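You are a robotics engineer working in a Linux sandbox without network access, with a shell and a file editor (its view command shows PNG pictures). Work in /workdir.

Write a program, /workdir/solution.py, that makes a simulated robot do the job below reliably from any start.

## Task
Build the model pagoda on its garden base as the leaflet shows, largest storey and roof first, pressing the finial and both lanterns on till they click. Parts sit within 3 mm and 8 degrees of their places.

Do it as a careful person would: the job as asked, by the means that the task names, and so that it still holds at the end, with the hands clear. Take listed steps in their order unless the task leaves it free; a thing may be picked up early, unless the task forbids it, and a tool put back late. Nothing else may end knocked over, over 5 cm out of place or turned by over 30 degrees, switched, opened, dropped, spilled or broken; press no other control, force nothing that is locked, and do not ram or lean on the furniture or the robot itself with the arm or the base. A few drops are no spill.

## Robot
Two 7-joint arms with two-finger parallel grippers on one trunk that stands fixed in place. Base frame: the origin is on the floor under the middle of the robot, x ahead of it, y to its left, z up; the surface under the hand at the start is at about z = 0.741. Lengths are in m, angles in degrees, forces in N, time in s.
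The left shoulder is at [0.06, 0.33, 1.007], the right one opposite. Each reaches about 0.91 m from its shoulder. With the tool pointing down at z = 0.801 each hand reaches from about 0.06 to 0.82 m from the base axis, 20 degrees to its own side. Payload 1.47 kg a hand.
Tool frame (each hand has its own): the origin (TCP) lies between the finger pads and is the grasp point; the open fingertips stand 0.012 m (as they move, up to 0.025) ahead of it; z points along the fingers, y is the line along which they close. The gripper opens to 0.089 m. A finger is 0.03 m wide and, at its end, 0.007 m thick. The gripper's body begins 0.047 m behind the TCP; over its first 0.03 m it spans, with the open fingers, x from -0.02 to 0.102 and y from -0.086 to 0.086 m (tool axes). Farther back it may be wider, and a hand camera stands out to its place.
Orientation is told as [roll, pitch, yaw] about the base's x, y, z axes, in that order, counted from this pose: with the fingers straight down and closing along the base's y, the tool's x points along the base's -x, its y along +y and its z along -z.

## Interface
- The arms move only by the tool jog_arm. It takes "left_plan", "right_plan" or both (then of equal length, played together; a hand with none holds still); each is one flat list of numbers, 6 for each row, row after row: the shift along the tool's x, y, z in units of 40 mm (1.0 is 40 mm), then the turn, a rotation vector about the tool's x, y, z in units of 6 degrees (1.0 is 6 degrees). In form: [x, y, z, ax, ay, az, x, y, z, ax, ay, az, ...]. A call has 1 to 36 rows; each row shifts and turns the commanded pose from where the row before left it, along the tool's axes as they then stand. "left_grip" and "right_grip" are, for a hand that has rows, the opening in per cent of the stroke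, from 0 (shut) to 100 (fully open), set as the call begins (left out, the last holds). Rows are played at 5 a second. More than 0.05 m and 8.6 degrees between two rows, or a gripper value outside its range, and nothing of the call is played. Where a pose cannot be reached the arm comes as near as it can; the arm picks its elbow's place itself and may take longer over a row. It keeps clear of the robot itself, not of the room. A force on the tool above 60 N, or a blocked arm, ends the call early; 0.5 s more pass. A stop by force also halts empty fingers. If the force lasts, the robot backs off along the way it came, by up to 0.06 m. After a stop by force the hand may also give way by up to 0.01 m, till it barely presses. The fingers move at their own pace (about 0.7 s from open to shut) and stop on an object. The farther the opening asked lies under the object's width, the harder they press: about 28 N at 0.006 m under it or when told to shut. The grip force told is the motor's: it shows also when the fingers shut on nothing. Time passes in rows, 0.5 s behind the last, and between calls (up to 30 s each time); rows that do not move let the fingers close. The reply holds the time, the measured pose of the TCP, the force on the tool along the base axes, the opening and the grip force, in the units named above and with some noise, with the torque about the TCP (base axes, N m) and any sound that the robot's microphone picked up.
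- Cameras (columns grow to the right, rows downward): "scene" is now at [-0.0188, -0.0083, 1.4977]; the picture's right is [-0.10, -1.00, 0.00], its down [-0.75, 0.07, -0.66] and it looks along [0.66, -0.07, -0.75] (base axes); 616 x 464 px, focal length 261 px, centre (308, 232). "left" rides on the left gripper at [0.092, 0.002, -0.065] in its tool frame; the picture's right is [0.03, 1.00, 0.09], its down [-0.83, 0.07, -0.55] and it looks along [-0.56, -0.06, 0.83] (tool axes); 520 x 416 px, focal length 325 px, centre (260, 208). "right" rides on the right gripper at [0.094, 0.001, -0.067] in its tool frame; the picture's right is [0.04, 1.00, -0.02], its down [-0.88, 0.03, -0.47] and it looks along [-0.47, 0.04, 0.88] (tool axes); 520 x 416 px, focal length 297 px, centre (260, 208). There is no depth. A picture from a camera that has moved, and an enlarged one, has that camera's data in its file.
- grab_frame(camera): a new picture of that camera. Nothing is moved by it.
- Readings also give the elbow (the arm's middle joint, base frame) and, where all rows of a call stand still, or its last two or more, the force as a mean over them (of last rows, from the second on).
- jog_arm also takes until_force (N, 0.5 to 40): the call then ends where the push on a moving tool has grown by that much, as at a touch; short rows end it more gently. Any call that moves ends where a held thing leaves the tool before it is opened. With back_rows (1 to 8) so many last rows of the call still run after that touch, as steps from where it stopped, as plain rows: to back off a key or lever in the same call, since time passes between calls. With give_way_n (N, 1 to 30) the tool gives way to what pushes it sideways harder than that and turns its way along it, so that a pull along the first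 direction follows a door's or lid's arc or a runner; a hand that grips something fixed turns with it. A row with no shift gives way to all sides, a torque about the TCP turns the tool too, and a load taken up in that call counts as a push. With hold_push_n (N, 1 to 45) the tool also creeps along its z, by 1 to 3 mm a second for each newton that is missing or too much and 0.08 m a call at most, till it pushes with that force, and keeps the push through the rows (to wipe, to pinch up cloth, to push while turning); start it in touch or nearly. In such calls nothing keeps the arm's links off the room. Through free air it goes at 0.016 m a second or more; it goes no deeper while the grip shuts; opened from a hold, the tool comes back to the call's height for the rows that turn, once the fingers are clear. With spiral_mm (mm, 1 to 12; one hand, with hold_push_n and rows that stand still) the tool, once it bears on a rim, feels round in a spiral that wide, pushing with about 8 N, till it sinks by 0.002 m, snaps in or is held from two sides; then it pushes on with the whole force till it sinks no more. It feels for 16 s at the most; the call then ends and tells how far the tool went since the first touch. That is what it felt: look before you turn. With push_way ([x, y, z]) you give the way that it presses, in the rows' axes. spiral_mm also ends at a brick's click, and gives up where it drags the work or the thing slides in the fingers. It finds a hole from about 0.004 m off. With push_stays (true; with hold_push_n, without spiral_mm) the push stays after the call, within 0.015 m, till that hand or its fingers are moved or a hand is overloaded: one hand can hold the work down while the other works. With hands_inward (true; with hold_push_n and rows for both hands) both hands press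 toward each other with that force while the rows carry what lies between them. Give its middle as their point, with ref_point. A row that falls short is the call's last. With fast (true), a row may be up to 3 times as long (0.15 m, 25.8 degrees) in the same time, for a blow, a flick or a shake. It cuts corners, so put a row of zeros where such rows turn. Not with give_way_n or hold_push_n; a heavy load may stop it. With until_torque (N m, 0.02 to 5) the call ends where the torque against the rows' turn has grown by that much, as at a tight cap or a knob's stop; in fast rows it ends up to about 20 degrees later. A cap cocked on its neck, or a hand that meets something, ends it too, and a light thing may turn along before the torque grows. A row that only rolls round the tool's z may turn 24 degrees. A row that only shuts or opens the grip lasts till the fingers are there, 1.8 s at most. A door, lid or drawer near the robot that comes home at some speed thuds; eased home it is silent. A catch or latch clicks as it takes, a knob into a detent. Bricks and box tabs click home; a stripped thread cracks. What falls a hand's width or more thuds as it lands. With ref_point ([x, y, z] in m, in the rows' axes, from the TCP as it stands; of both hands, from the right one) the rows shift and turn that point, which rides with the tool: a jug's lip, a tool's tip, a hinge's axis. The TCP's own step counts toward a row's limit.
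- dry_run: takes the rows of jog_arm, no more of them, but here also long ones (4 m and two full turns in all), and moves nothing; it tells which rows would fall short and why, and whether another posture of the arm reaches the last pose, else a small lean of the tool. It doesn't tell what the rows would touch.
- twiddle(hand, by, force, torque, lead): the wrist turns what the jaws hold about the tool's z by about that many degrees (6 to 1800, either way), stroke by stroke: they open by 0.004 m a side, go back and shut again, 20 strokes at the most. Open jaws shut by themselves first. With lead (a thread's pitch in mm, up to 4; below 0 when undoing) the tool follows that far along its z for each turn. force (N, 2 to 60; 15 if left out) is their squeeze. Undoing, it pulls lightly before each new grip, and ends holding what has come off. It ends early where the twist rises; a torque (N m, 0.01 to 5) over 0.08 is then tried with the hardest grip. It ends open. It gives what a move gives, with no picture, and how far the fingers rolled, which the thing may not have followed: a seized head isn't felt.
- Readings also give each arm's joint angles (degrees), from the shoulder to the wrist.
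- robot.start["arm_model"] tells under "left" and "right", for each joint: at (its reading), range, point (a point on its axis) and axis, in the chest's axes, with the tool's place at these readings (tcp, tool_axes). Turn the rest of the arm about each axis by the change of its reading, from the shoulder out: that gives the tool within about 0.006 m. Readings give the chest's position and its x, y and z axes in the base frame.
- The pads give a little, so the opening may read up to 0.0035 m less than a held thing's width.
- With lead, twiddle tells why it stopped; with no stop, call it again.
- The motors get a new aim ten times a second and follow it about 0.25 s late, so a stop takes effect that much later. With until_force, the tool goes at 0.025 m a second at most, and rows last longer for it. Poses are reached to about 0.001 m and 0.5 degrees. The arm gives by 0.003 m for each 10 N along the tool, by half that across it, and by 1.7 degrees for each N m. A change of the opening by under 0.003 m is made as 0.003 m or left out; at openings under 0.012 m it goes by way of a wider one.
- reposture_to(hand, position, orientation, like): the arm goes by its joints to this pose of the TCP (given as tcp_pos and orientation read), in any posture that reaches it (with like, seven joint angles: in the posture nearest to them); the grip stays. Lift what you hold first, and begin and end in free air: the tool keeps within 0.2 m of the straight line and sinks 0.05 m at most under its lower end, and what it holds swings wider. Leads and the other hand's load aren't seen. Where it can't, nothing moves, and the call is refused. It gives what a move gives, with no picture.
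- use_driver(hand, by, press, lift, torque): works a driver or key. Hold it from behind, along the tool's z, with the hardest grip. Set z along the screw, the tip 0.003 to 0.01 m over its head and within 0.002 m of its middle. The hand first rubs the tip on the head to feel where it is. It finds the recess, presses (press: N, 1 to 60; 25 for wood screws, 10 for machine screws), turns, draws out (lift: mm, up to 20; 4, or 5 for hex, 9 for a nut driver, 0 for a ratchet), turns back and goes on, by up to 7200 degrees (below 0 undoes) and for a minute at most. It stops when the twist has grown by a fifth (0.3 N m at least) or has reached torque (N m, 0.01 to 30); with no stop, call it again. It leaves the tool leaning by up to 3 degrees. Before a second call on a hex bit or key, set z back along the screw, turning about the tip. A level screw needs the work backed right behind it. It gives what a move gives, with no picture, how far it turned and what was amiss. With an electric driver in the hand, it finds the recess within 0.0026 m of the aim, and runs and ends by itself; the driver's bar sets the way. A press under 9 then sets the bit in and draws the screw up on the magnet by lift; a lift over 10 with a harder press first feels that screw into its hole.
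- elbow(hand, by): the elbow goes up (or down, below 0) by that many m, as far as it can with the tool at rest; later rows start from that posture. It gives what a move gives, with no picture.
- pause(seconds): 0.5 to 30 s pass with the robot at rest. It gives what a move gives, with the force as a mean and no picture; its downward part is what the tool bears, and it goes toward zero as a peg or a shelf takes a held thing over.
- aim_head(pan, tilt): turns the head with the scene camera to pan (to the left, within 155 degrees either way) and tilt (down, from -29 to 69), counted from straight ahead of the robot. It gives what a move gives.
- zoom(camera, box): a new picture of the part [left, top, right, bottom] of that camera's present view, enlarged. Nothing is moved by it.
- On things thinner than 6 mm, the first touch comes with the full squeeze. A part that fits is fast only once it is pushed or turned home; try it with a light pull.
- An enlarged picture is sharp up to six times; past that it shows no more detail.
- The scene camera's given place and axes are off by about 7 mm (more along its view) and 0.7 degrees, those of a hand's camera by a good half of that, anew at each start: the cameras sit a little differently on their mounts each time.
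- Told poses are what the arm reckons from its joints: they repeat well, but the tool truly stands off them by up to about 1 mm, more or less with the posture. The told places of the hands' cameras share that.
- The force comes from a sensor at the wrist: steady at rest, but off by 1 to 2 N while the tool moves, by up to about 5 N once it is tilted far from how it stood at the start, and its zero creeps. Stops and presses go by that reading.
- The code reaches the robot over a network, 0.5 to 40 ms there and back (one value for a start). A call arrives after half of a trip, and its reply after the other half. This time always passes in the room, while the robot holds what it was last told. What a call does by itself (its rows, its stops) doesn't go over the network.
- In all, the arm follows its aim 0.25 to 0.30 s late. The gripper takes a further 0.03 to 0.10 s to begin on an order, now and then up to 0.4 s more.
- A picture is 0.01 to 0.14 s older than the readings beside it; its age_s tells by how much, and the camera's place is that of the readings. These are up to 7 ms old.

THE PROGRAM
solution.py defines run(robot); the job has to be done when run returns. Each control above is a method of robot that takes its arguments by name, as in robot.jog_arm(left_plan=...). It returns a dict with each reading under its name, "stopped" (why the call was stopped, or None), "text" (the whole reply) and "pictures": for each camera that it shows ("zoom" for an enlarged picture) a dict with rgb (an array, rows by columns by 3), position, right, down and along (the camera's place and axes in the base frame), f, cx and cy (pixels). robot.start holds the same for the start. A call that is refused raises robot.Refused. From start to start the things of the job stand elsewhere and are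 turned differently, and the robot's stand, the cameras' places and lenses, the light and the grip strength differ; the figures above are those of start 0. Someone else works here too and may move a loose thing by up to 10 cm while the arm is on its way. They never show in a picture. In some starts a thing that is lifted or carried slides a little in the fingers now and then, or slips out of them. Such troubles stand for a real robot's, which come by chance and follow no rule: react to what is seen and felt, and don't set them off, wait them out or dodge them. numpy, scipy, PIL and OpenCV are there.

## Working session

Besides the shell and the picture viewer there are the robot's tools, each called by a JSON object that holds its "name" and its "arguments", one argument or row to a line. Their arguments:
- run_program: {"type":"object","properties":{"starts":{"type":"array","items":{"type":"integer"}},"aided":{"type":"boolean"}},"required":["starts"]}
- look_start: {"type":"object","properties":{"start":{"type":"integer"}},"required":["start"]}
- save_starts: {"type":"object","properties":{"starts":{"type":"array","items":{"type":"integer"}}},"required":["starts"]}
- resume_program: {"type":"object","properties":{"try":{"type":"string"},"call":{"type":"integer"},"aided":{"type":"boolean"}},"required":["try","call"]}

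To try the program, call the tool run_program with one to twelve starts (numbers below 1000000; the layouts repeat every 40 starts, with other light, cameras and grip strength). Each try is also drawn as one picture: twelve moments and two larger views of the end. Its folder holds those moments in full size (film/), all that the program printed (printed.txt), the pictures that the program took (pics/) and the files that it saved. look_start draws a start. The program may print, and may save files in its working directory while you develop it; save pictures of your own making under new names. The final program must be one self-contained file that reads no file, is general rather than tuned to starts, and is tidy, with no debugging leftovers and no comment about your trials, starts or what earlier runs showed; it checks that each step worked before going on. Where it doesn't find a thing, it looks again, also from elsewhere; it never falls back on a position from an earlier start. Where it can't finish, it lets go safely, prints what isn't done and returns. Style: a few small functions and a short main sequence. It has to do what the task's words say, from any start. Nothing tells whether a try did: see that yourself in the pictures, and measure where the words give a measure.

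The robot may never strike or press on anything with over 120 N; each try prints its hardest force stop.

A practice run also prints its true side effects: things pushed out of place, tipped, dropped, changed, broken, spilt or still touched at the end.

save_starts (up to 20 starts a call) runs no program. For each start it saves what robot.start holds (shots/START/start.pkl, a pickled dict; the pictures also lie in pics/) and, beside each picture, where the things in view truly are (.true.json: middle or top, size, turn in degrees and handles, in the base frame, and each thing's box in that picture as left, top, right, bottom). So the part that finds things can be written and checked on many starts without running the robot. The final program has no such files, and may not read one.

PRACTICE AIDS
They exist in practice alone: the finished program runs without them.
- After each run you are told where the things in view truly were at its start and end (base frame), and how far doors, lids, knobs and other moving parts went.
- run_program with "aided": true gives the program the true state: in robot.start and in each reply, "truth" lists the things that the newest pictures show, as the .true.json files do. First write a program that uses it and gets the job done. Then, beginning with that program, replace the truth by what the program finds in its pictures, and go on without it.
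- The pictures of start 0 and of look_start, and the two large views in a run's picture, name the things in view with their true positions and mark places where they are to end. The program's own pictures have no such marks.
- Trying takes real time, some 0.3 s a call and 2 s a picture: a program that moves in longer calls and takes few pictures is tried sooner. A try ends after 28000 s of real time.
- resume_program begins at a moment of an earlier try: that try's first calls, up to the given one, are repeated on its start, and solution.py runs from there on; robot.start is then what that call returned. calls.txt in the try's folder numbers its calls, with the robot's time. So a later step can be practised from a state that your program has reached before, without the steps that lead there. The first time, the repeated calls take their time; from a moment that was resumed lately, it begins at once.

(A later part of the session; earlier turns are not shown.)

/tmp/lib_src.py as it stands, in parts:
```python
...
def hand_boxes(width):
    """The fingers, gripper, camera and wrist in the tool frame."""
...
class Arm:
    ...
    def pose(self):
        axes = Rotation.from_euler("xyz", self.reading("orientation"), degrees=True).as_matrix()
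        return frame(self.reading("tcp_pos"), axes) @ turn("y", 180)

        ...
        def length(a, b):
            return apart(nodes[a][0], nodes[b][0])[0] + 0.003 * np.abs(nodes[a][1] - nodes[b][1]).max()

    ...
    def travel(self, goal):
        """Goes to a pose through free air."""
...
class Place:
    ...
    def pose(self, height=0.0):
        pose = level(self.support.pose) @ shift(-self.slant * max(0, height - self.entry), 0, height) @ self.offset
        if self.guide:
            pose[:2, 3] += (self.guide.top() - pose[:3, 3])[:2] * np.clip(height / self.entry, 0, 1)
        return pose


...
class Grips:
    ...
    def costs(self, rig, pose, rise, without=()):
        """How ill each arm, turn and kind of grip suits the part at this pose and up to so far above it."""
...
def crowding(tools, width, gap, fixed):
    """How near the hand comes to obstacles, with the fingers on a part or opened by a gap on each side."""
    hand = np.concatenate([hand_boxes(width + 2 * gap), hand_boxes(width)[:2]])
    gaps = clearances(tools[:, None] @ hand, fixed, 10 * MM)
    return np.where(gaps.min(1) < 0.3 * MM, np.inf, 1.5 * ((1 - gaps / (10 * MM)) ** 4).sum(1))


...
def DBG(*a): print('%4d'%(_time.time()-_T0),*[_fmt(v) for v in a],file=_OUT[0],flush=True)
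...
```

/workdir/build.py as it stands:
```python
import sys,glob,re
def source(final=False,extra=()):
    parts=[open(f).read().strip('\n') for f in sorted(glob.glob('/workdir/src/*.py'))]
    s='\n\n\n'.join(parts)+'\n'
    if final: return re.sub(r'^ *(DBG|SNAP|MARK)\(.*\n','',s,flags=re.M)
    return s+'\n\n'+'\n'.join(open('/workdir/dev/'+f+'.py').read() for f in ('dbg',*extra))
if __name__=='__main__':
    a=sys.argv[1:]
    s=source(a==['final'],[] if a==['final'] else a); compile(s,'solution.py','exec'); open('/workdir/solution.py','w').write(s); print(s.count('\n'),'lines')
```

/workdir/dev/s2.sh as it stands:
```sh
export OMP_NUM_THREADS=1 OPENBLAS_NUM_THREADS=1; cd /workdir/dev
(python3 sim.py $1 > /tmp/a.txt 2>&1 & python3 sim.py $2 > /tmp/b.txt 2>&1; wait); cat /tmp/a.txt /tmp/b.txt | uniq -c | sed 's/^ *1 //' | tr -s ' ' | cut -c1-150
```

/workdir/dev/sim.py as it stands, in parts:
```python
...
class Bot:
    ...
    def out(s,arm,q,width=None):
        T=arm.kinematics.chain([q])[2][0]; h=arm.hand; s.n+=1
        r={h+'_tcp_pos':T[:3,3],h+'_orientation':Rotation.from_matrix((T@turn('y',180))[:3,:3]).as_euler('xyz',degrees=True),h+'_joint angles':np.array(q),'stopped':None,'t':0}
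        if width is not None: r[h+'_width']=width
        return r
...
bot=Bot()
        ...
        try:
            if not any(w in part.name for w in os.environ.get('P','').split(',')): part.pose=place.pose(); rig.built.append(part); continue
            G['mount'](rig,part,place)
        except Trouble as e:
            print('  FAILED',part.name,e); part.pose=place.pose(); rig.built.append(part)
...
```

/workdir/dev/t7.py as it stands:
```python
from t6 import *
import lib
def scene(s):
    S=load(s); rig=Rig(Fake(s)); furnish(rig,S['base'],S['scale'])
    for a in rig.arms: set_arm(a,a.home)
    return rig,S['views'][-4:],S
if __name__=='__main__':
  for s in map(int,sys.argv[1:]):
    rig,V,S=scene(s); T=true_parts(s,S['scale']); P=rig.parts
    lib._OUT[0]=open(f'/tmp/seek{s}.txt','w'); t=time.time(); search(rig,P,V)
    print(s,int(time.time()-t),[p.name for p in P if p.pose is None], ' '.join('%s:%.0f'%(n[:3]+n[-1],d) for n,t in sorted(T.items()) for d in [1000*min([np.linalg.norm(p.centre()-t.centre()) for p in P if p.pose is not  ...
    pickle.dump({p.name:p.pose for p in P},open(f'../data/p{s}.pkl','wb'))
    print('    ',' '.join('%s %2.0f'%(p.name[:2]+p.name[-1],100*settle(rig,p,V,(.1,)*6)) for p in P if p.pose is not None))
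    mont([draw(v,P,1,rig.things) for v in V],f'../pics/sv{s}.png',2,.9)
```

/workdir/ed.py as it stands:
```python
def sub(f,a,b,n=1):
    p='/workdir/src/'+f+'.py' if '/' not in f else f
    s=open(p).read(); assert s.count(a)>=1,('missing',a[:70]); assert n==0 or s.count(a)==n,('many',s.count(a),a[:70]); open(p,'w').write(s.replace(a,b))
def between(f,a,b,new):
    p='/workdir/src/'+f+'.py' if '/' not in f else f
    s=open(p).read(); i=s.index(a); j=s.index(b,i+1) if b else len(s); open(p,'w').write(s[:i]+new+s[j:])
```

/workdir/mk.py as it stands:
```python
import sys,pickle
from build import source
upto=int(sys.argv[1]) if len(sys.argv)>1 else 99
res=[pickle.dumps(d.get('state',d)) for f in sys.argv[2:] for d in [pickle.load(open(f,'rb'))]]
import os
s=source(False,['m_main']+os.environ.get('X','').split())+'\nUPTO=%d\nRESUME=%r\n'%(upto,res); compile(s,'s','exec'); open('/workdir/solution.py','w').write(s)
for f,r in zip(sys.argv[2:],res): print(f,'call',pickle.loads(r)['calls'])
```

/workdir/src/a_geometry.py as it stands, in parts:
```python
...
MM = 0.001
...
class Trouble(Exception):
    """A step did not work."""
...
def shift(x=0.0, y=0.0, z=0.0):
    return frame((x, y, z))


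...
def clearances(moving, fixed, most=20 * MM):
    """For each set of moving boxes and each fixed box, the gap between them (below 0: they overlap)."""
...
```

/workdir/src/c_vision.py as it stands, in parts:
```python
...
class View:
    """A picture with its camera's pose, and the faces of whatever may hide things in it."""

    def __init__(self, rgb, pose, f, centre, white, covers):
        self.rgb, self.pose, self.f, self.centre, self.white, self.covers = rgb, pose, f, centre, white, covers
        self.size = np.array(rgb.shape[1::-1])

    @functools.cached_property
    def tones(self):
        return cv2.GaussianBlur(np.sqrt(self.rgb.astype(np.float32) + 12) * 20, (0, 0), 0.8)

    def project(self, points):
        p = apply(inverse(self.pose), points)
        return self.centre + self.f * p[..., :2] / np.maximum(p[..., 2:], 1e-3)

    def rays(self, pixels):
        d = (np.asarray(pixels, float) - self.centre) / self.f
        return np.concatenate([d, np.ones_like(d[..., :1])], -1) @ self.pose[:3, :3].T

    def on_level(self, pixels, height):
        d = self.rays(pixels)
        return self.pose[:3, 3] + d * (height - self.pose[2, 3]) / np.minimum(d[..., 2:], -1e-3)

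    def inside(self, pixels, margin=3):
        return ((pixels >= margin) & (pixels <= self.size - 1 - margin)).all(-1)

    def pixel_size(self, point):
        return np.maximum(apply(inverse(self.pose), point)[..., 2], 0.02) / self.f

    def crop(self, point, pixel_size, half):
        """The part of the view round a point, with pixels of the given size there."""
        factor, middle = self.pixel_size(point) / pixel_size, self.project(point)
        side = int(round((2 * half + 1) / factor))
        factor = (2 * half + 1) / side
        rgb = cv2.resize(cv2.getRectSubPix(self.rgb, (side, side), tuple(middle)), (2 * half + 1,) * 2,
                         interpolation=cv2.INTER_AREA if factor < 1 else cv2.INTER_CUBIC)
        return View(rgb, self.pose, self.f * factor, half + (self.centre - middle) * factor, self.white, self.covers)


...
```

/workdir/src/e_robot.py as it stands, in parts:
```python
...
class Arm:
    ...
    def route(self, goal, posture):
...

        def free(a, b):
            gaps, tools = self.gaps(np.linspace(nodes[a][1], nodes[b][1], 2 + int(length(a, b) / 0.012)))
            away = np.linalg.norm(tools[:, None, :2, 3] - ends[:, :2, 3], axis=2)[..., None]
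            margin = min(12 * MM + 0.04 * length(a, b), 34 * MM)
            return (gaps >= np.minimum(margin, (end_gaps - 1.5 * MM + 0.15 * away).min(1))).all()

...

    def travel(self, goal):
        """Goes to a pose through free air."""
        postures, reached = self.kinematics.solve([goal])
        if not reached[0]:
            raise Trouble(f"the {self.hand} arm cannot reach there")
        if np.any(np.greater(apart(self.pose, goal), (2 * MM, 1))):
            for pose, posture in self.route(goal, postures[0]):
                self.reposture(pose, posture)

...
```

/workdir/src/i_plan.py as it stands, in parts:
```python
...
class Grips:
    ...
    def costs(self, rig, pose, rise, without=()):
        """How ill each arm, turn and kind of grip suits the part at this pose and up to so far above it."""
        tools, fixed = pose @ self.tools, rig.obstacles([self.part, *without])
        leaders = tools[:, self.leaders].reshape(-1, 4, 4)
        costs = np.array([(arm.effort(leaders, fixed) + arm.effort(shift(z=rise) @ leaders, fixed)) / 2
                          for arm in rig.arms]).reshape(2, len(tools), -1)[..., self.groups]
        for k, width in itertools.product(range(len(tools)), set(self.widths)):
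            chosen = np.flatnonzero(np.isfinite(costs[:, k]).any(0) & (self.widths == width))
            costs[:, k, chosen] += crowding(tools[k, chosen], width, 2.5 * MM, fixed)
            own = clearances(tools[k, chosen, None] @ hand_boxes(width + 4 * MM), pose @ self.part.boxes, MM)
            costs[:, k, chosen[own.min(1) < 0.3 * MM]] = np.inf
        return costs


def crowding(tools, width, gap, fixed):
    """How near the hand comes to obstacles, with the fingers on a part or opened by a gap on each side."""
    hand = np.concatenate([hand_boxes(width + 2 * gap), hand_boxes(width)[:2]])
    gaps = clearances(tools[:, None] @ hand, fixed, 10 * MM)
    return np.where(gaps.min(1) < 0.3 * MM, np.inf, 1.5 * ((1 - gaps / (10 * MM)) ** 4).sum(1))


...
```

View /workdir/pics/m.png

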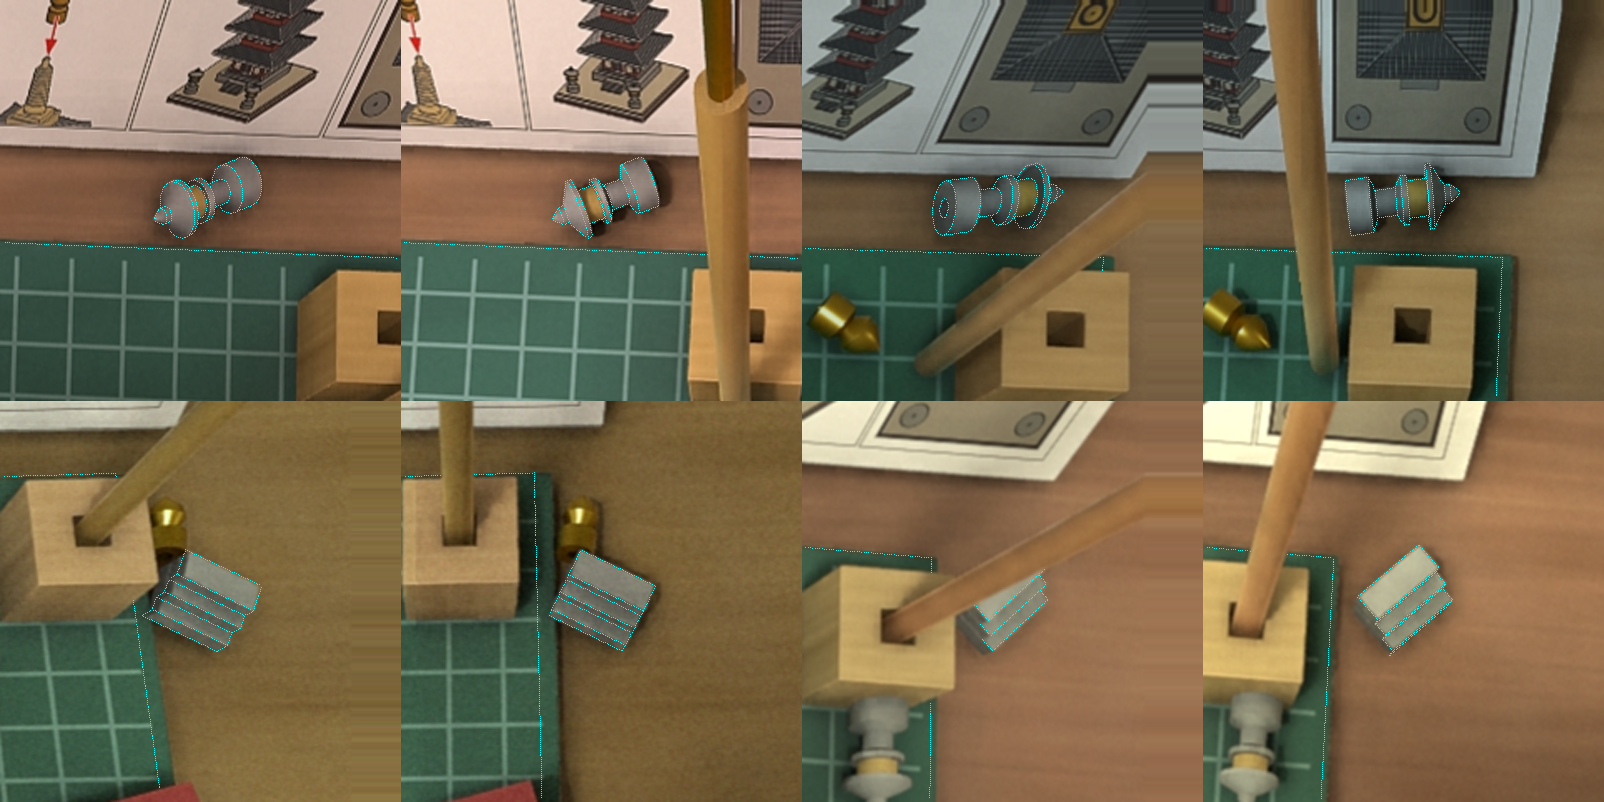

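```bash
cd /workdir; python3 - <<'E'
from ed import *
between('e_robot','''        def free(a, b):''','''    def travel(''','''        @functools.cache
        def leeway(a, b):
            """What share of the wished margin is kept between two nodes; near the ends less is wished."""
            gaps, tools = self.gaps(np.linspace(nodes[a][1], nodes[b][1], 2 + int(length(a, b) / 0.012)))
            away = np.linalg.norm(tools[:, None, :2, 3] - ends[:, :2, 3], axis=2)[..., None]
            margin = min(12 * MM + 0.04 * length(a, b), 34 * MM)
            wished = np.minimum(margin, (end_gaps - 1.5 * MM + 0.15 * away).min(1))
            return (1 + (gaps - wished) / np.maximum(wished, 4 * MM)).min()

        for least in (1, 0.75, 0.5):
            queue, left = [(0.0, 0.0, [0])], set(range(len(nodes)))
            while queue:
                _, cost, path = heapq.heappop(queue)
                if path[-1] in left and (len(path) == 1 or leeway(*path[-2:]) >= least):
                    if path[-1] == 1:
                        DBG('  tight route', least) if least < 1 else 0
                        return [nodes[k] for k in path[1:]]
                    left.remove(path[-1])
                    for k in left:
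                        onward = cost + length(path[-1], k) + 0.05
                        heapq.heappush(queue, (onward + length(k, 1), onward, path + [k]))
        raise Trouble(f"the {self.hand} arm finds no free way")

''')
sub('i_plan','''            costs[:, k, chosen] += crowding(tools[k, chosen], width, 2.5 * MM, fixed)
''','''            costs[:, k, chosen] += crowding(tools[k, chosen], width, 2.5 * MM, fixed)
''')
sub('i_plan','''    """How near the hand comes to obstacles, with the fingers on a part or opened by a gap on each side."""
    hand = np.concatenate([hand_boxes(width + 2 * gap), hand_boxes(width)[:2]])
    gaps = clearances(tools[:, None] @ hand, fixed, 10 * MM)
    return''','''    """How near the hand comes to obstacles on its way down, with the fingers on a part or opened by a gap."""
    hand = tools[:, None] @ np.concatenate([hand_boxes(width + 2 * gap), hand_boxes(width)[:2]])
    gaps = clearances(hand, fixed, 10 * MM)
    for rise in (30 * MM, 60 * MM):
        free = gaps.min(1) > 0
        gaps[free] = np.minimum(gaps[free], clearances(hand[free], shift(z=-rise) @ fixed, 14 * MM) - 4 * MM)
    return''')
E
cd dev; C=4.5 P="stair,storey 5,finial" sh s2.sh "2 9" "18 23" | head -30; cd ..; python3 mk.py 99
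```

```text
layout 2
 8 TROUBLE the right camera cannot get a view of the storey 5
 FAILED storey 5 the storey 5 could not be fitted
 finial r c6.2 w14 h-14 t43>h-174 t-50 
 repostures 37 time 32
layout 9
 8 TROUBLE there is no room to grip the stair
 FAILED stair the stair could not be fitted
 finial r c6.7 w24 h-100 t0>h-91 t0 (mat)
 repostures 63 time 40
layout 18
 8 TROUBLE the right camera cannot get a view of the storey 5
 FAILED storey 5 the storey 5 could not be fitted
 repostures 25 time 22
layout 23
 stair r c6.5 w29 h51 t21>h6 t20 (mat)
 8 TROUBLE the right camera cannot get a view of the storey 5
 FAILED storey 5 the storey 5 could not be fitted
 repostures 42 time 27
```

```bash
cd /workdir; python3 - <<'E'
from ed import *
sub('dev/sim.py',"""split(',')): part.pose=place.pose(); rig.built.append(part); continue""","""split(',')):
                for a in rig.arms: rig.readings.update(bot.out(a,a.home_posture)); a.aim=a.pose
                part.pose=place.pose(); rig.built.append(part); continue""")
E
cd dev; C=4.5 sh s2.sh "2 3" "31 23" | head -30; cd ..; python3 mk.py 99
```

```text
layout 2
 left lantern r c3.3 w18 h55 t14>h6 t14 (mat)
 finial r c6.3 w14 h-14 t43>h-174 t-50 
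 repostures 272 time 95
layout 3
 stair l c4.4 w30 h-80 t-0>h6 t0 (mat)
 repostures 266 time 71
layout 31
 finial r c5.8 w14 h9 t53>h-83 t-40 
 repostures 252 time 71
layout 23
 stair r c6.5 w29 h51 t21>h6 t20 (mat)
 repostures 247 time 64
```

{"name": "run_program", "arguments": {
  "starts": [0,1,2,4,5,6,8,11,12,13],
  "aided": true
}}

```text
start 0: the program ran to its end; ended at 367 s after 258 calls; force stops 0; side effects: none; picture: runs/029_start0/film.png
truly, at the start (base frame, m): pagoda storey middle [0.498, -0.298, 0.768], turned -157.0 degrees; pagoda roof middle [0.626, 0.167, 0.759], turned -92.0 degrees; pagoda storey middle [0.518, -0.208, 0.764], turned -113.0 degrees; pagoda roof middle [0.493, 0.228, 0.759], turned -138.0 degrees; pagoda storey middle [0.495, -0.496, 0.764], turned -69.0 degrees; pagoda roof middle [0.623, 0.055, 0.759], turned -3.0 degrees; pagoda storey middle [0.532, -0.354, 0.764], turned 94.0 degrees; pagoda roof middle [0.645, 0.291, 0.759], turned -1.0 degrees; pagoda storey middle [0.587, -0.233, 0.764], turned 33.0 degrees; pagoda roof middle [0.497, 0.105, 0.759], turned 92.0 degrees; heart pillar middle [0.645, -0.481, 0.88], turned -116.0 degrees; spire block middle [0.562, -0.281, 0.754], turned 86.0 degrees; ringed spire middle [0.564, -0.495, 0.768], turned -72.0 degrees; stone stair middle [0.642, -0.191, 0.755], turned -154.0 degrees; spire finial middle [0.664, -0.566, 0.747], turned 87.0 degrees; stone lantern middle [0.643, -0.306, 0.767], turned -148.0 degrees
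truly, at the end (base frame, m): pagoda storey middle [0.498, -0.298, 0.768], turned -157.0 degrees; pagoda roof middle [0.626, 0.167, 0.759], turned -92.0 degrees; pagoda storey middle [0.518, -0.208, 0.764], turned -113.0 degrees; pagoda roof middle [0.493, 0.228, 0.759], turned -138.0 degrees; pagoda storey middle [0.495, -0.496, 0.764], turned -69.0 degrees; pagoda roof middle [0.623, 0.055, 0.759], turned -3.0 degrees; pagoda storey middle [0.532, -0.354, 0.764], turned 94.0 degrees; pagoda roof middle [0.645, 0.291, 0.759], turned -1.0 degrees; pagoda storey middle [0.587, -0.233, 0.764], turned 33.0 degrees; pagoda roof middle [0.497, 0.105, 0.759], turned 92.0 degrees; heart pillar middle [0.645, -0.482, 0.88], turned -116.0 degrees; spire block middle [0.562, -0.281, 0.754], turned 86.0 degrees; ringed spire middle [0.564, -0.495, 0.768], turned -72.0 degrees; stone stair middle [0.642, -0.191, 0.755], turned -154.0 degrees; spire finial middle [0.664, -0.566, 0.747], turned 87.0 degrees; stone lantern middle [0.531, -0.045, 0.781], turned -137.0 degrees
truly, parts that move: wind-up radio crank turns from 0 (shut) to 360 (open) degrees: -0 at the start, -0 to -0 on the way, -0 at the end

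start 1: the program ran to its end; ended at 1920 s after 1655 calls; force stops 0; side effects: none; picture: runs/029_start1/film.png
truly, at the start (base frame, m): pagoda storey middle [0.537, -0.189, 0.76], turned -14.0 degrees; pagoda roof middle [0.605, 0.286, 0.751], turned -174.0 degrees; pagoda storey middle [0.51, -0.099, 0.757], turned 17.0 degrees; pagoda roof middle [0.488, 0.304, 0.751], turned -179.0 degrees; pagoda storey middle [0.534, -0.346, 0.757], turned 62.0 degrees; pagoda roof middle [0.615, 0.159, 0.751], turned 89.0 degrees; pagoda storey middle [0.546, -0.257, 0.757], turned -166.0 degrees; pagoda roof middle [0.463, 0.193, 0.751], turned 41.0 degrees; pagoda storey middle [0.581, -0.087, 0.757], turned 9.0 degrees; pagoda roof middle [0.647, 0.469, 0.748], turned 25.0 degrees; heart pillar middle [0.686, -0.352, 0.87], turned 159.0 degrees; spire block middle [0.612, -0.172, 0.747], turned 149.0 degrees; ringed spire middle [0.659, -0.275, 0.76], turned 29.0 degrees; stone stair middle [0.683, -0.121, 0.748], turned -169.0 degrees; spire finial middle [0.686, -0.415, 0.74], turned -112.0 degrees; stone lantern middle [0.662, -0.21, 0.76], turned -36.0 degrees
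truly, at the end (base frame, m): pagoda roof middle [0.617, 0.023, 0.807], turned -175.0 degrees; pagoda roof middle [0.617, 0.022, 0.844], turned -175.0 degrees; pagoda roof middle [0.618, 0.022, 0.88], turned 95.0 degrees; pagoda roof middle [0.617, 0.022, 0.916], turned 5.0 degrees; pagoda storey middle [0.617, 0.022, 0.933], turned 5.0 degrees; pagoda roof middle [0.618, 0.022, 0.953], turned -175.0 degrees; heart pillar middle [0.617, 0.023, 0.884], turned -160.0 degrees; spire block middle [0.618, 0.022, 0.96], turned -175.0 degrees; ringed spire middle [0.617, 0.023, 0.984], turned 32.0 degrees; spire finial middle [0.617, 0.023, 1.018], turned 119.0 degrees; stone lantern middle [0.534, 0.062, 0.773], turned -7.0 degrees; garden base middle [0.597, 0.021, 0.756], turned -85.0 degrees; green craft board middle [0.578, 0.019, 0.752], turned -85.0 degrees; calculator plus button middle [0.734, 0.134, 0.75], slid to -0.0 (shut 0.0, open 0.002); calculator minus button middle [0.759, 0.132, 0.75], slid to -0.0 (shut 0.0, open 0.002); calculator equals button middle [0.736, 0.161, 0.75], slid to -0.0 (shut 0.0, open 0.002)
truly, parts that move: washers drawer slides from 0 (shut) to 95 (open) mm: 0 at the start, 0 to 0 on the way, 0 at the end; cells drawer slides from 0 (shut) to 95 (open) mm: 0 at the start, 0 to 0 on the way, 0 at the end; wind-up radio crank turns from 0 (shut) to 360 (open) degrees: -0 at the start, -0 to -0 on the way, -0 at the end; left pencil drawer slides from 0 (shut) to 300 (open) mm: 37.5 at the start, 37.5 to 37.5 on the way, 37.5 at the end; top desk drawer slides from 0 (shut) to 364 (open) mm: 0 at the start, 0 to 0 on the way, 0 at the end; calculator zero button slides from 0 (shut) to 2 (open) mm: -0 at the start, -0 to -0 on the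 way, -0 at the end; calculator equals button slides from 0 (shut) to 2 (open) mm: -0 at the start, -0 to -0 on the way, -0 at the end; calculator clear button slides from 0 (shut) to 2 (open) mm: -0 at the start, -0 to -0 on the way, -0 at the end

start 2: the program ran to its end; ended at 2236 s after 1813 calls; force stops 0; side effects: the hand isn't clear of pg jewel; picture: runs/029_start2/film.png
truly, at the start (base frame, m): pagoda storey middle [0.591, -0.101, 0.769], turned -170.0 degrees; pagoda roof middle [0.661, 0.378, 0.759], turned 97.0 degrees; pagoda storey middle [0.6, -0.268, 0.765], turned -175.0 degrees; pagoda roof middle [0.526, 0.426, 0.759], turned 146.0 degrees; pagoda storey middle [0.601, -0.016, 0.765], turned 8.0 degrees; pagoda roof middle [0.685, 0.245, 0.759], turned -86.0 degrees; pagoda storey middle [0.619, -0.191, 0.765], turned -75.0 degrees; pagoda roof middle [0.552, 0.282, 0.759], turned 11.0 degrees; pagoda storey middle [0.678, -0.029, 0.765], turned 161.0 degrees; pagoda roof middle [0.683, 0.533, 0.759], turned 86.0 degrees; heart pillar middle [0.766, -0.291, 0.884], turned -29.0 degrees; spire block middle [0.656, -0.108, 0.755], turned -131.0 degrees; ringed spire middle [0.763, -0.23, 0.769], turned -52.0 degrees; stone stair middle [0.675, -0.167, 0.756], turned -26.0 degrees; spire finial middle [0.802, -0.368, 0.748], turned 88.0 degrees; stone lantern middle [0.77, -0.111, 0.759], turned -44.0 degrees
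truly, at the end (base frame, m): pagoda roof middle [0.686, 0.102, 0.818], turned 96.0 degrees; pagoda roof middle [0.686, 0.102, 0.856], turned 96.0 degrees; pagoda roof middle [0.686, 0.102, 0.894], turned -84.0 degrees; pagoda roof middle [0.686, 0.102, 0.933], turned 6.0 degrees; pagoda storey middle [0.686, 0.102, 0.95], turned -174.0 degrees; pagoda roof middle [0.686, 0.102, 0.971], turned -84.0 degrees; heart pillar middle [0.686, 0.101, 0.898], turned -9.0 degrees; spire block middle [0.687, 0.101, 0.978], turned -84.0 degrees; ringed spire middle [0.687, 0.101, 1.004], turned -25.0 degrees; spire finial middle [0.806, -0.369, 0.748], turned 93.0 degrees; stone lantern middle [0.598, 0.141, 0.782], turned -148.0 degrees; stone lantern middle [0.608, 0.043, 0.782], turned -109.0 degrees; tape cassette middle [0.914, -0.477, 0.751], turned -84.0 degrees; folded glasses middle [0.789, -0.524, 0.762], turned 12.0 degrees; red ink pad middle [0.985, -0.57, 0.749], turned 6.0 degrees; pagoda leaflet middle [0.912, -0.105, 0.874], turned -84.0 degrees

start 4: the program ran to its end; ended at 1287 s after 1052 calls; force stops 0; side effects: none; picture: runs/029_start4/film.png
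truly, at the start (base frame, m): pagoda storey middle [0.567, -0.214, 0.767], turned -166.0 degrees; pagoda roof middle [0.706, 0.127, 0.758], turned 92.0 degrees; pagoda storey middle [0.563, -0.123, 0.764], turned -14.0 degrees; pagoda roof middle [0.702, 0.255, 0.758], turned -88.0 degrees; pagoda storey middle [0.584, -0.39, 0.764], turned 150.0 degrees; pagoda roof middle [0.577, 0.299, 0.758], turned 84.0 degrees; pagoda storey middle [0.581, -0.315, 0.764], turned -22.0 degrees; pagoda roof middle [0.737, 0.358, 0.759], turned -105.0 degrees; pagoda storey middle [0.652, -0.15, 0.764], turned 153.0 degrees; pagoda roof middle [0.571, 0.171, 0.758], turned -124.0 degrees; heart pillar middle [0.731, -0.398, 0.88], turned -140.0 degrees; spire block middle [0.649, -0.202, 0.754], turned -65.0 degrees; ringed spire middle [0.675, -0.377, 0.767], turned -31.0 degrees; stone stair middle [0.757, -0.235, 0.755], turned -78.0 degrees; spire finial middle [0.757, -0.382, 0.755], turned 17.0 degrees; stone lantern middle [0.714, -0.214, 0.767], turned 173.0 degrees
truly, at the end (base frame, m): pagoda roof middle [0.685, -0.008, 0.853], turned -89.0 degrees; pagoda roof middle [0.684, -0.008, 0.89], turned 91.0 degrees; pagoda storey middle [0.684, -0.008, 0.908], turned 1.0 degrees; pagoda roof middle [0.684, -0.008, 0.928], turned -89.0 degrees; pagoda storey middle [0.684, -0.008, 0.945], turned -179.0 degrees; pagoda roof middle [0.684, -0.008, 0.965], turned -178.0 degrees; heart pillar middle [0.684, -0.008, 0.894], turned -95.0 degrees; spire block middle [0.684, -0.008, 0.972], turned -89.0 degrees; ringed spire middle [0.684, -0.007, 0.997], turned -21.0 degrees; spire finial middle [0.757, -0.382, 0.755], turned 17.0 degrees; stone lantern middle [0.604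, -0.058, 0.78], turned 68.0 degrees; pagoda leaflet middle [0.893, -0.233, 0.873], turned -89.0 degrees; folded glasses middle [0.692, -0.53, 0.761], turned -46.0 degrees; green craft board middle [0.644, -0.009, 0.759], turned -89.0 degrees; garden base middle [0.663, -0.009, 0.763], turned -89.0 degrees; tape cassette middle [0.863, -0.604, 0.75], turned -89.0 degrees

start 5: the program ran to its end; ended at 1989 s after 1655 calls; force stops 0; side effects: none; picture: runs/029_start5/film.png
truly, at the start (base frame, m): pagoda storey middle [0.555, -0.25, 0.772], turned -68.0 degrees; pagoda roof middle [0.542, 0.405, 0.763], turned 107.0 degrees; pagoda storey middle [0.52, -0.043, 0.769], turned 100.0 degrees; pagoda roof middle [0.649, 0.244, 0.763], turned 71.0 degrees; pagoda storey middle [0.527, -0.1, 0.769], turned 96.0 degrees; pagoda roof middle [0.66, 0.357, 0.763], turned -13.0 degrees; pagoda storey middle [0.52, -0.184, 0.769], turned -47.0 degrees; pagoda roof middle [0.522, 0.267, 0.763], turned -180.0 degrees; pagoda storey middle [0.585, -0.027, 0.769], turned 109.0 degrees; pagoda roof middle [0.634, 0.481, 0.763], turned 155.0 degrees; heart pillar middle [0.678, -0.284, 0.883], turned -77.0 degrees; spire block middle [0.583, -0.084, 0.759], turned -144.0 degrees; ringed spire middle [0.491, -0.195, 0.772], turned -172.0 degrees; stone stair middle [0.692, -0.163, 0.76], turned 172.0 degrees; spire finial middle [0.635, -0.297, 0.76], turned -52.0 degrees; stone lantern middle [0.681, -0.099, 0.772], turned 115.0 degrees
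truly, at the end (base frame, m): pagoda roof middle [0.637, 0.097, 0.819], turned 90.0 degrees; pagoda roof middle [0.637, 0.098, 0.856], turned 90.0 degrees; pagoda roof middle [0.637, 0.098, 0.892], turned 0.0 degrees; pagoda roof middle [0.637, 0.097, 0.929], turned -180.0 degrees; pagoda roof middle [0.637, 0.097, 0.965], turned -180.0 degrees; heart pillar middle [0.638, 0.097, 0.896], turned -45.0 degrees; spire block middle [0.637, 0.097, 0.972], turned -90.0 degrees; ringed spire middle [0.637, 0.098, 0.997], turned -115.0 degrees; stone stair middle [0.591, 0.097, 0.769], turned -90.0 degrees; spire finial middle [0.637, 0.097, 1.031], turned 22.0 degrees; stone lantern middle [0.557, 0.144, 0.785], turned 120.0 degrees; stone lantern middle [0.558, 0.05, 0.785], turned -114.0 degrees; garden base middle [0.617, 0.097, 0.768], turned -90.0 degrees; green craft board middle [0.599, 0.096, 0.764], turned -89.0 degrees; calculator plus button middle [0.754, 0.207, 0.762], slid to -0.0 (shut 0.0, open 0.002); calculator equals button middle [0.753, 0.234, 0.762], slid to -0.0 (shut 0.0, open 0.002)
truly, parts that move: calculator plus button slides from 0 (shut) to 2 (open) mm: -0 at the start, -0 to -0 on the way, -0 at the end; calculator equals button slides from 0 (shut) to 2 (open) mm: -0 at the start, -0 to -0 on the way, -0 at the end

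start 6: the program ran to its end; ended at 298 s after 231 calls; force stops 0; side effects: none; picture: runs/029_start6/film.png
truly, at the start (base frame, m): pagoda storey middle [0.475, -0.308, 0.759], turned 144.0 degrees; pagoda roof middle [0.645, 0.126, 0.749], turned -175.0 degrees; pagoda storey middle [0.508, -0.223, 0.755], turned 161.0 degrees; pagoda roof middle [0.64, 0.015, 0.749], turned 2.0 degrees; pagoda storey middle [0.464, -0.449, 0.755], turned -116.0 degrees; pagoda roof middle [0.489, 0.073, 0.749], turned -37.0 degrees; pagoda storey middle [0.47, -0.387, 0.755], turned -97.0 degrees; pagoda roof middle [0.523, 0.191, 0.749], turned 9.0 degrees; pagoda storey middle [0.57, -0.235, 0.755], turned 161.0 degrees; pagoda roof middle [0.656, 0.256, 0.749], turned 152.0 degrees; heart pillar middle [0.592, -0.509, 0.869], turned -68.0 degrees; spire block middle [0.551, -0.339, 0.745], turned 84.0 degrees; ringed spire middle [0.432, -0.497, 0.758], turned 137.0 degrees; stone stair middle [0.53, -0.496, 0.746], turned 118.0 degrees; spire finial middle [0.566, -0.434, 0.751], turned -44.0 degrees; stone lantern middle [0.605, -0.351, 0.758], turned -39.0 degrees
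truly, at the end (base frame, m): pagoda storey middle [0.475, -0.308, 0.758], turned 144.0 degrees; pagoda roof middle [0.645, 0.126, 0.749], turned -175.0 degrees; pagoda storey middle [0.508, -0.223, 0.755], turned 161.0 degrees; pagoda roof middle [0.64, 0.015, 0.749], turned 2.0 degrees; pagoda storey middle [0.464, -0.449, 0.755], turned -116.0 degrees; pagoda roof middle [0.489, 0.073, 0.749], turned -37.0 degrees; pagoda roof middle [0.523, 0.191, 0.749], turned 9.0 degrees; pagoda storey middle [0.57, -0.235, 0.755], turned 161.0 degrees; pagoda roof middle [0.656, 0.256, 0.749], turned 152.0 degrees; heart pillar middle [0.592, -0.509, 0.869], turned -68.0 degrees; spire block middle [0.551, -0.339, 0.745], turned 84.0 degrees; ringed spire middle [0.432, -0.497, 0.758], turned 137.0 degrees; stone stair middle [0.53, -0.496, 0.746], turned 118.0 degrees; spire finial middle [0.566, -0.434, 0.751], turned -44.0 degrees; stone lantern middle [0.531, -0.068, 0.771], turned -1.0 degrees; stone lantern middle [0.681, -0.444, 0.741], turned -4.0 degrees

start 8: the program ran to its end; ended at 473 s after 396 calls; force stops 0; side effects: none; picture: runs/029_start8/film.png
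truly, at the start (base frame, m): pagoda storey middle [0.512, -0.244, 0.772], turned -20.0 degrees; pagoda roof middle [0.677, 0.216, 0.763], turned 98.0 degrees; pagoda storey middle [0.498, -0.393, 0.768], turned 159.0 degrees; pagoda roof middle [0.55, 0.297, 0.763], turned -36.0 degrees; pagoda storey middle [0.547, -0.152, 0.768], turned 164.0 degrees; pagoda roof middle [0.687, 0.086, 0.763], turned 103.0 degrees; pagoda storey middle [0.527, -0.308, 0.768], turned -8.0 degrees; pagoda roof middle [0.553, 0.138, 0.763], turned 77.0 degrees; pagoda storey middle [0.599, -0.166, 0.768], turned -134.0 degrees; pagoda roof middle [0.7, 0.332, 0.763], turned -163.0 degrees; heart pillar middle [0.657, -0.436, 0.884], turned -19.0 degrees; spire block middle [0.591, -0.221, 0.758], turned 18.0 degrees; ringed spire middle [0.668, -0.153, 0.772], turned 31.0 degrees; stone stair middle [0.619, -0.439, 0.759], turned 116.0 degrees; stone lantern middle [0.658, -0.256, 0.771], turned -159.0 degrees; stone lantern middle [0.645, -0.368, 0.762], turned 22.0 degrees
truly, at the end (base frame, m): pagoda storey middle [0.512, -0.244, 0.772], turned -20.0 degrees; pagoda roof middle [0.677, 0.216, 0.763], turned 98.0 degrees; pagoda storey middle [0.498, -0.393, 0.768], turned 159.0 degrees; pagoda storey middle [0.547, -0.152, 0.768], turned 164.0 degrees; pagoda roof middle [0.687, 0.086, 0.763], turned 103.0 degrees; pagoda storey middle [0.527, -0.308, 0.768], turned -8.0 degrees; pagoda roof middle [0.553, 0.138, 0.763], turned 77.0 degrees; pagoda storey middle [0.599, -0.166, 0.768], turned -134.0 degrees; heart pillar middle [0.657, -0.436, 0.884], turned -19.0 degrees; ringed spire middle [0.668, -0.153, 0.772], turned 31.0 degrees; stone stair middle [0.619, -0.439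, 0.759], turned 116.0 degrees; spire finial middle [0.688, -0.461, 0.759], turned -115.0 degrees; stone lantern middle [0.574, 0.008, 0.785], turned -128.0 degrees; stone lantern middle [0.567, -0.087, 0.785], turned 64.0 degrees; pagoda leaflet middle [0.83, -0.29, 0.877], turned -95.0 degrees; folded glasses middle [0.67, -0.555, 0.765], turned 3.0 degrees

start 11: the program ran to its end; ended at 379 s after 292 calls; force stops 0; side effects: none; picture: runs/029_start11/film.png
truly, at the start (base frame, m): pagoda storey middle [0.544, -0.361, 0.763], turned -151.0 degrees; pagoda roof middle [0.576, 0.234, 0.754], turned 92.0 degrees; pagoda storey middle [0.481, -0.214, 0.76], turned 114.0 degrees; pagoda roof middle [0.585, 0.118, 0.754], turned 89.0 degrees; pagoda storey middle [0.494, -0.123, 0.76], turned -70.0 degrees; pagoda roof middle [0.464, 0.282, 0.754], turned 67.0 degrees; pagoda storey middle [0.503, -0.303, 0.76], turned 142.0 degrees; pagoda roof middle [0.573, 0.34, 0.754], turned -179.0 degrees; pagoda storey middle [0.548, -0.116, 0.76], turned -177.0 degrees; pagoda roof middle [0.477, 0.167, 0.754], turned 102.0 degrees; heart pillar middle [0.655, -0.382, 0.872], turned -96.0 degrees; spire block middle [0.577, -0.181, 0.75], turned 175.0 degrees; ringed spire middle [0.476, -0.391, 0.763], turned -75.0 degrees; stone stair middle [0.657, -0.226, 0.751], turned 157.0 degrees; spire finial middle [0.628, -0.369, 0.751], turned 3.0 degrees; stone lantern middle [0.609, -0.227, 0.753], turned 163.0 degrees
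truly, at the end (base frame, m): pagoda storey middle [0.544, -0.361, 0.763], turned -151.0 degrees; pagoda roof middle [0.576, 0.234, 0.754], turned 92.0 degrees; pagoda storey middle [0.549, -0.23, 0.76], turned 116.0 degrees; pagoda roof middle [0.585, 0.118, 0.754], turned 89.0 degrees; pagoda storey middle [0.494, -0.123, 0.76], turned -70.0 degrees; pagoda roof middle [0.464, 0.282, 0.754], turned 67.0 degrees; pagoda storey middle [0.503, -0.303, 0.76], turned 142.0 degrees; pagoda storey middle [0.548, -0.116, 0.76], turned -177.0 degrees; pagoda roof middle [0.477, 0.167, 0.754], turned 102.0 degrees; heart pillar middle [0.655, -0.382, 0.872], turned -96.0 degrees; ringed spire middle [0.476, -0.391, 0.763], turned -75.0 degrees; stone stair middle [0.657, -0.226, 0.751], turned 157.0 degrees; spire finial middle [0.628, -0.369, 0.751], turned 4.0 degrees; stone lantern middle [0.504, 0.028, 0.775], turned 159.0 degrees; stone lantern middle [0.697, -0.388, 0.751], turned -22.0 degrees; pagoda leaflet middle [0.811, -0.221, 0.87], turned -85.0 degrees
truly, parts that move: wind-up radio crank turns from 0 (shut) to 360 (open) degrees: -0 at the start, -0 to -0 on the way, -0 at the end; right pencil drawer slides from 0 (shut) to 300 (open) mm: 50.6 at the start, 50.6 to 50.6 on the way, 50.6 at the end; fuses drawer slides from 0 (shut) to 95 (open) mm: 0 at the start, 0 to 0 on the way, 0 at the end

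start 12: the program ran to its end; ended at 1533 s after 1247 calls; force stops 0; side effects: none; picture: runs/029_start12/film.png
truly, at the start (base frame, m): pagoda storey middle [0.524, -0.292, 0.765], turned 0.0 degrees; pagoda roof middle [0.697, 0.147, 0.755], turned 81.0 degrees; pagoda storey middle [0.499, -0.47, 0.761], turned 73.0 degrees; pagoda roof middle [0.592, 0.225, 0.755], turned -2.0 degrees; pagoda storey middle [0.522, -0.224, 0.761], turned 102.0 degrees; pagoda roof middle [0.575, 0.087, 0.755], turned -92.0 degrees; pagoda storey middle [0.502, -0.376, 0.761], turned 74.0 degrees; pagoda roof middle [0.688, 0.018, 0.755], turned 130.0 degrees; pagoda storey middle [0.597, -0.236, 0.761], turned 80.0 degrees; pagoda roof middle [0.714, 0.273, 0.755], turned 107.0 degrees; heart pillar middle [0.625, -0.525, 0.878], turned -50.0 degrees; spire block middle [0.617, -0.298, 0.751], turned -156.0 degrees; ringed spire middle [0.541, -0.531, 0.765], turned 53.0 degrees; stone stair middle [0.576, -0.477, 0.752], turned 40.0 degrees; spire finial middle [0.712, -0.526, 0.744], turned -2.0 degrees; stone lantern middle [0.658, -0.346, 0.764], turned 108.0 degrees
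truly, at the end (base frame, m): pagoda roof middle [0.659, -0.118, 0.813], turned 83.0 degrees; pagoda roof middle [0.659, -0.118, 0.851], turned -6.0 degrees; pagoda roof middle [0.66, -0.118, 0.888], turned -96.0 degrees; pagoda roof middle [0.659, -0.119, 0.926], turned 84.0 degrees; pagoda storey middle [0.659, -0.119, 0.943], turned 84.0 degrees; pagoda roof middle [0.659, -0.119, 0.963], turned 84.0 degrees; heart pillar middle [0.659, -0.119, 0.891], turned -12.0 degrees; spire block middle [0.66, -0.119, 0.97], turned 174.0 degrees; ringed spire middle [0.659, -0.119, 0.995], turned 29.0 degrees; spire finial middle [0.712, -0.526, 0.744], turned -1.0 degrees; folded glasses middle [0.573, -0.722, 0.758], turned 1.0 degrees; pagoda leaflet middle [0.835, -0.37, 0.87], turned -96.0 degrees; green craft board middle [0.619, -0.114, 0.756], turned -96.0 degrees; tape cassette middle [0.755, -0.733, 0.772], turned -95.0 degrees

start 13: the program ran to its end; ended at 316 s after 227 calls; force stops 0; side effects: none; picture: runs/029_start13/film.png
truly, at the start (base frame, m): pagoda storey middle [0.475, -0.326, 0.771], turned 101.0 degrees; pagoda roof middle [0.664, 0.12, 0.762], turned 180.0 degrees; pagoda storey middle [0.518, -0.231, 0.768], turned 11.0 degrees; pagoda roof middle [0.655, 0.003, 0.762], turned 175.0 degrees; pagoda storey middle [0.474, -0.457, 0.768], turned 164.0 degrees; pagoda roof middle [0.547, 0.072, 0.762], turned 82.0 degrees; pagoda storey middle [0.482, -0.395, 0.768], turned 97.0 degrees; pagoda roof middle [0.555, 0.179, 0.762], turned 74.0 degrees; pagoda storey middle [0.576, -0.246, 0.768], turned 8.0 degrees; pagoda roof middle [0.688, 0.264, 0.762], turned 30.0 degrees; heart pillar middle [0.61,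 -0.505, 0.881], turned -15.0 degrees; spire block middle [0.553, -0.289, 0.758], turned 65.0 degrees; ringed spire middle [0.539, -0.46, 0.771], turned 27.0 degrees; stone stair middle [0.663, -0.302, 0.759], turned 71.0 degrees; spire finial middle [0.551, -0.498, 0.759], turned -122.0 degrees; stone lantern middle [0.609, -0.336, 0.771], turned 26.0 degrees
truly, at the end (base frame, m): pagoda storey middle [0.475, -0.326, 0.771], turned 101.0 degrees; pagoda roof middle [0.664, 0.12, 0.762], turned 180.0 degrees; pagoda storey middle [0.518, -0.231, 0.768], turned 11.0 degrees; pagoda roof middle [0.655, 0.003, 0.762], turned 175.0 degrees; pagoda storey middle [0.474, -0.458, 0.768], turned 164.0 degrees; pagoda roof middle [0.547, 0.072, 0.762], turned 82.0 degrees; pagoda storey middle [0.482, -0.395, 0.768], turned 97.0 degrees; pagoda roof middle [0.555, 0.179, 0.762], turned 74.0 degrees; pagoda storey middle [0.576, -0.246, 0.768], turned 8.0 degrees; pagoda roof middle [0.688, 0.264, 0.762], turned 30.0 degrees; heart pillar middle [0.611, -0.505, 0.881], turned -15.0 degrees; spire block middle [0.553, -0.289, 0.758], turned 65.0 degrees; ringed spire middle [0.539, -0.46, 0.771], turned 27.0 degrees; stone stair middle [0.663, -0.302, 0.759], turned 71.0 degrees; spire finial middle [0.551, -0.498, 0.759], turned -122.0 degrees; stone lantern middle [0.543, -0.069, 0.784], turned 25.0 degrees
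truly, parts that move: wind-up radio crank turns from 0 (shut) to 360 (open) degrees: -0 at the start, -0 to -0 on the way, -0 at the end
```

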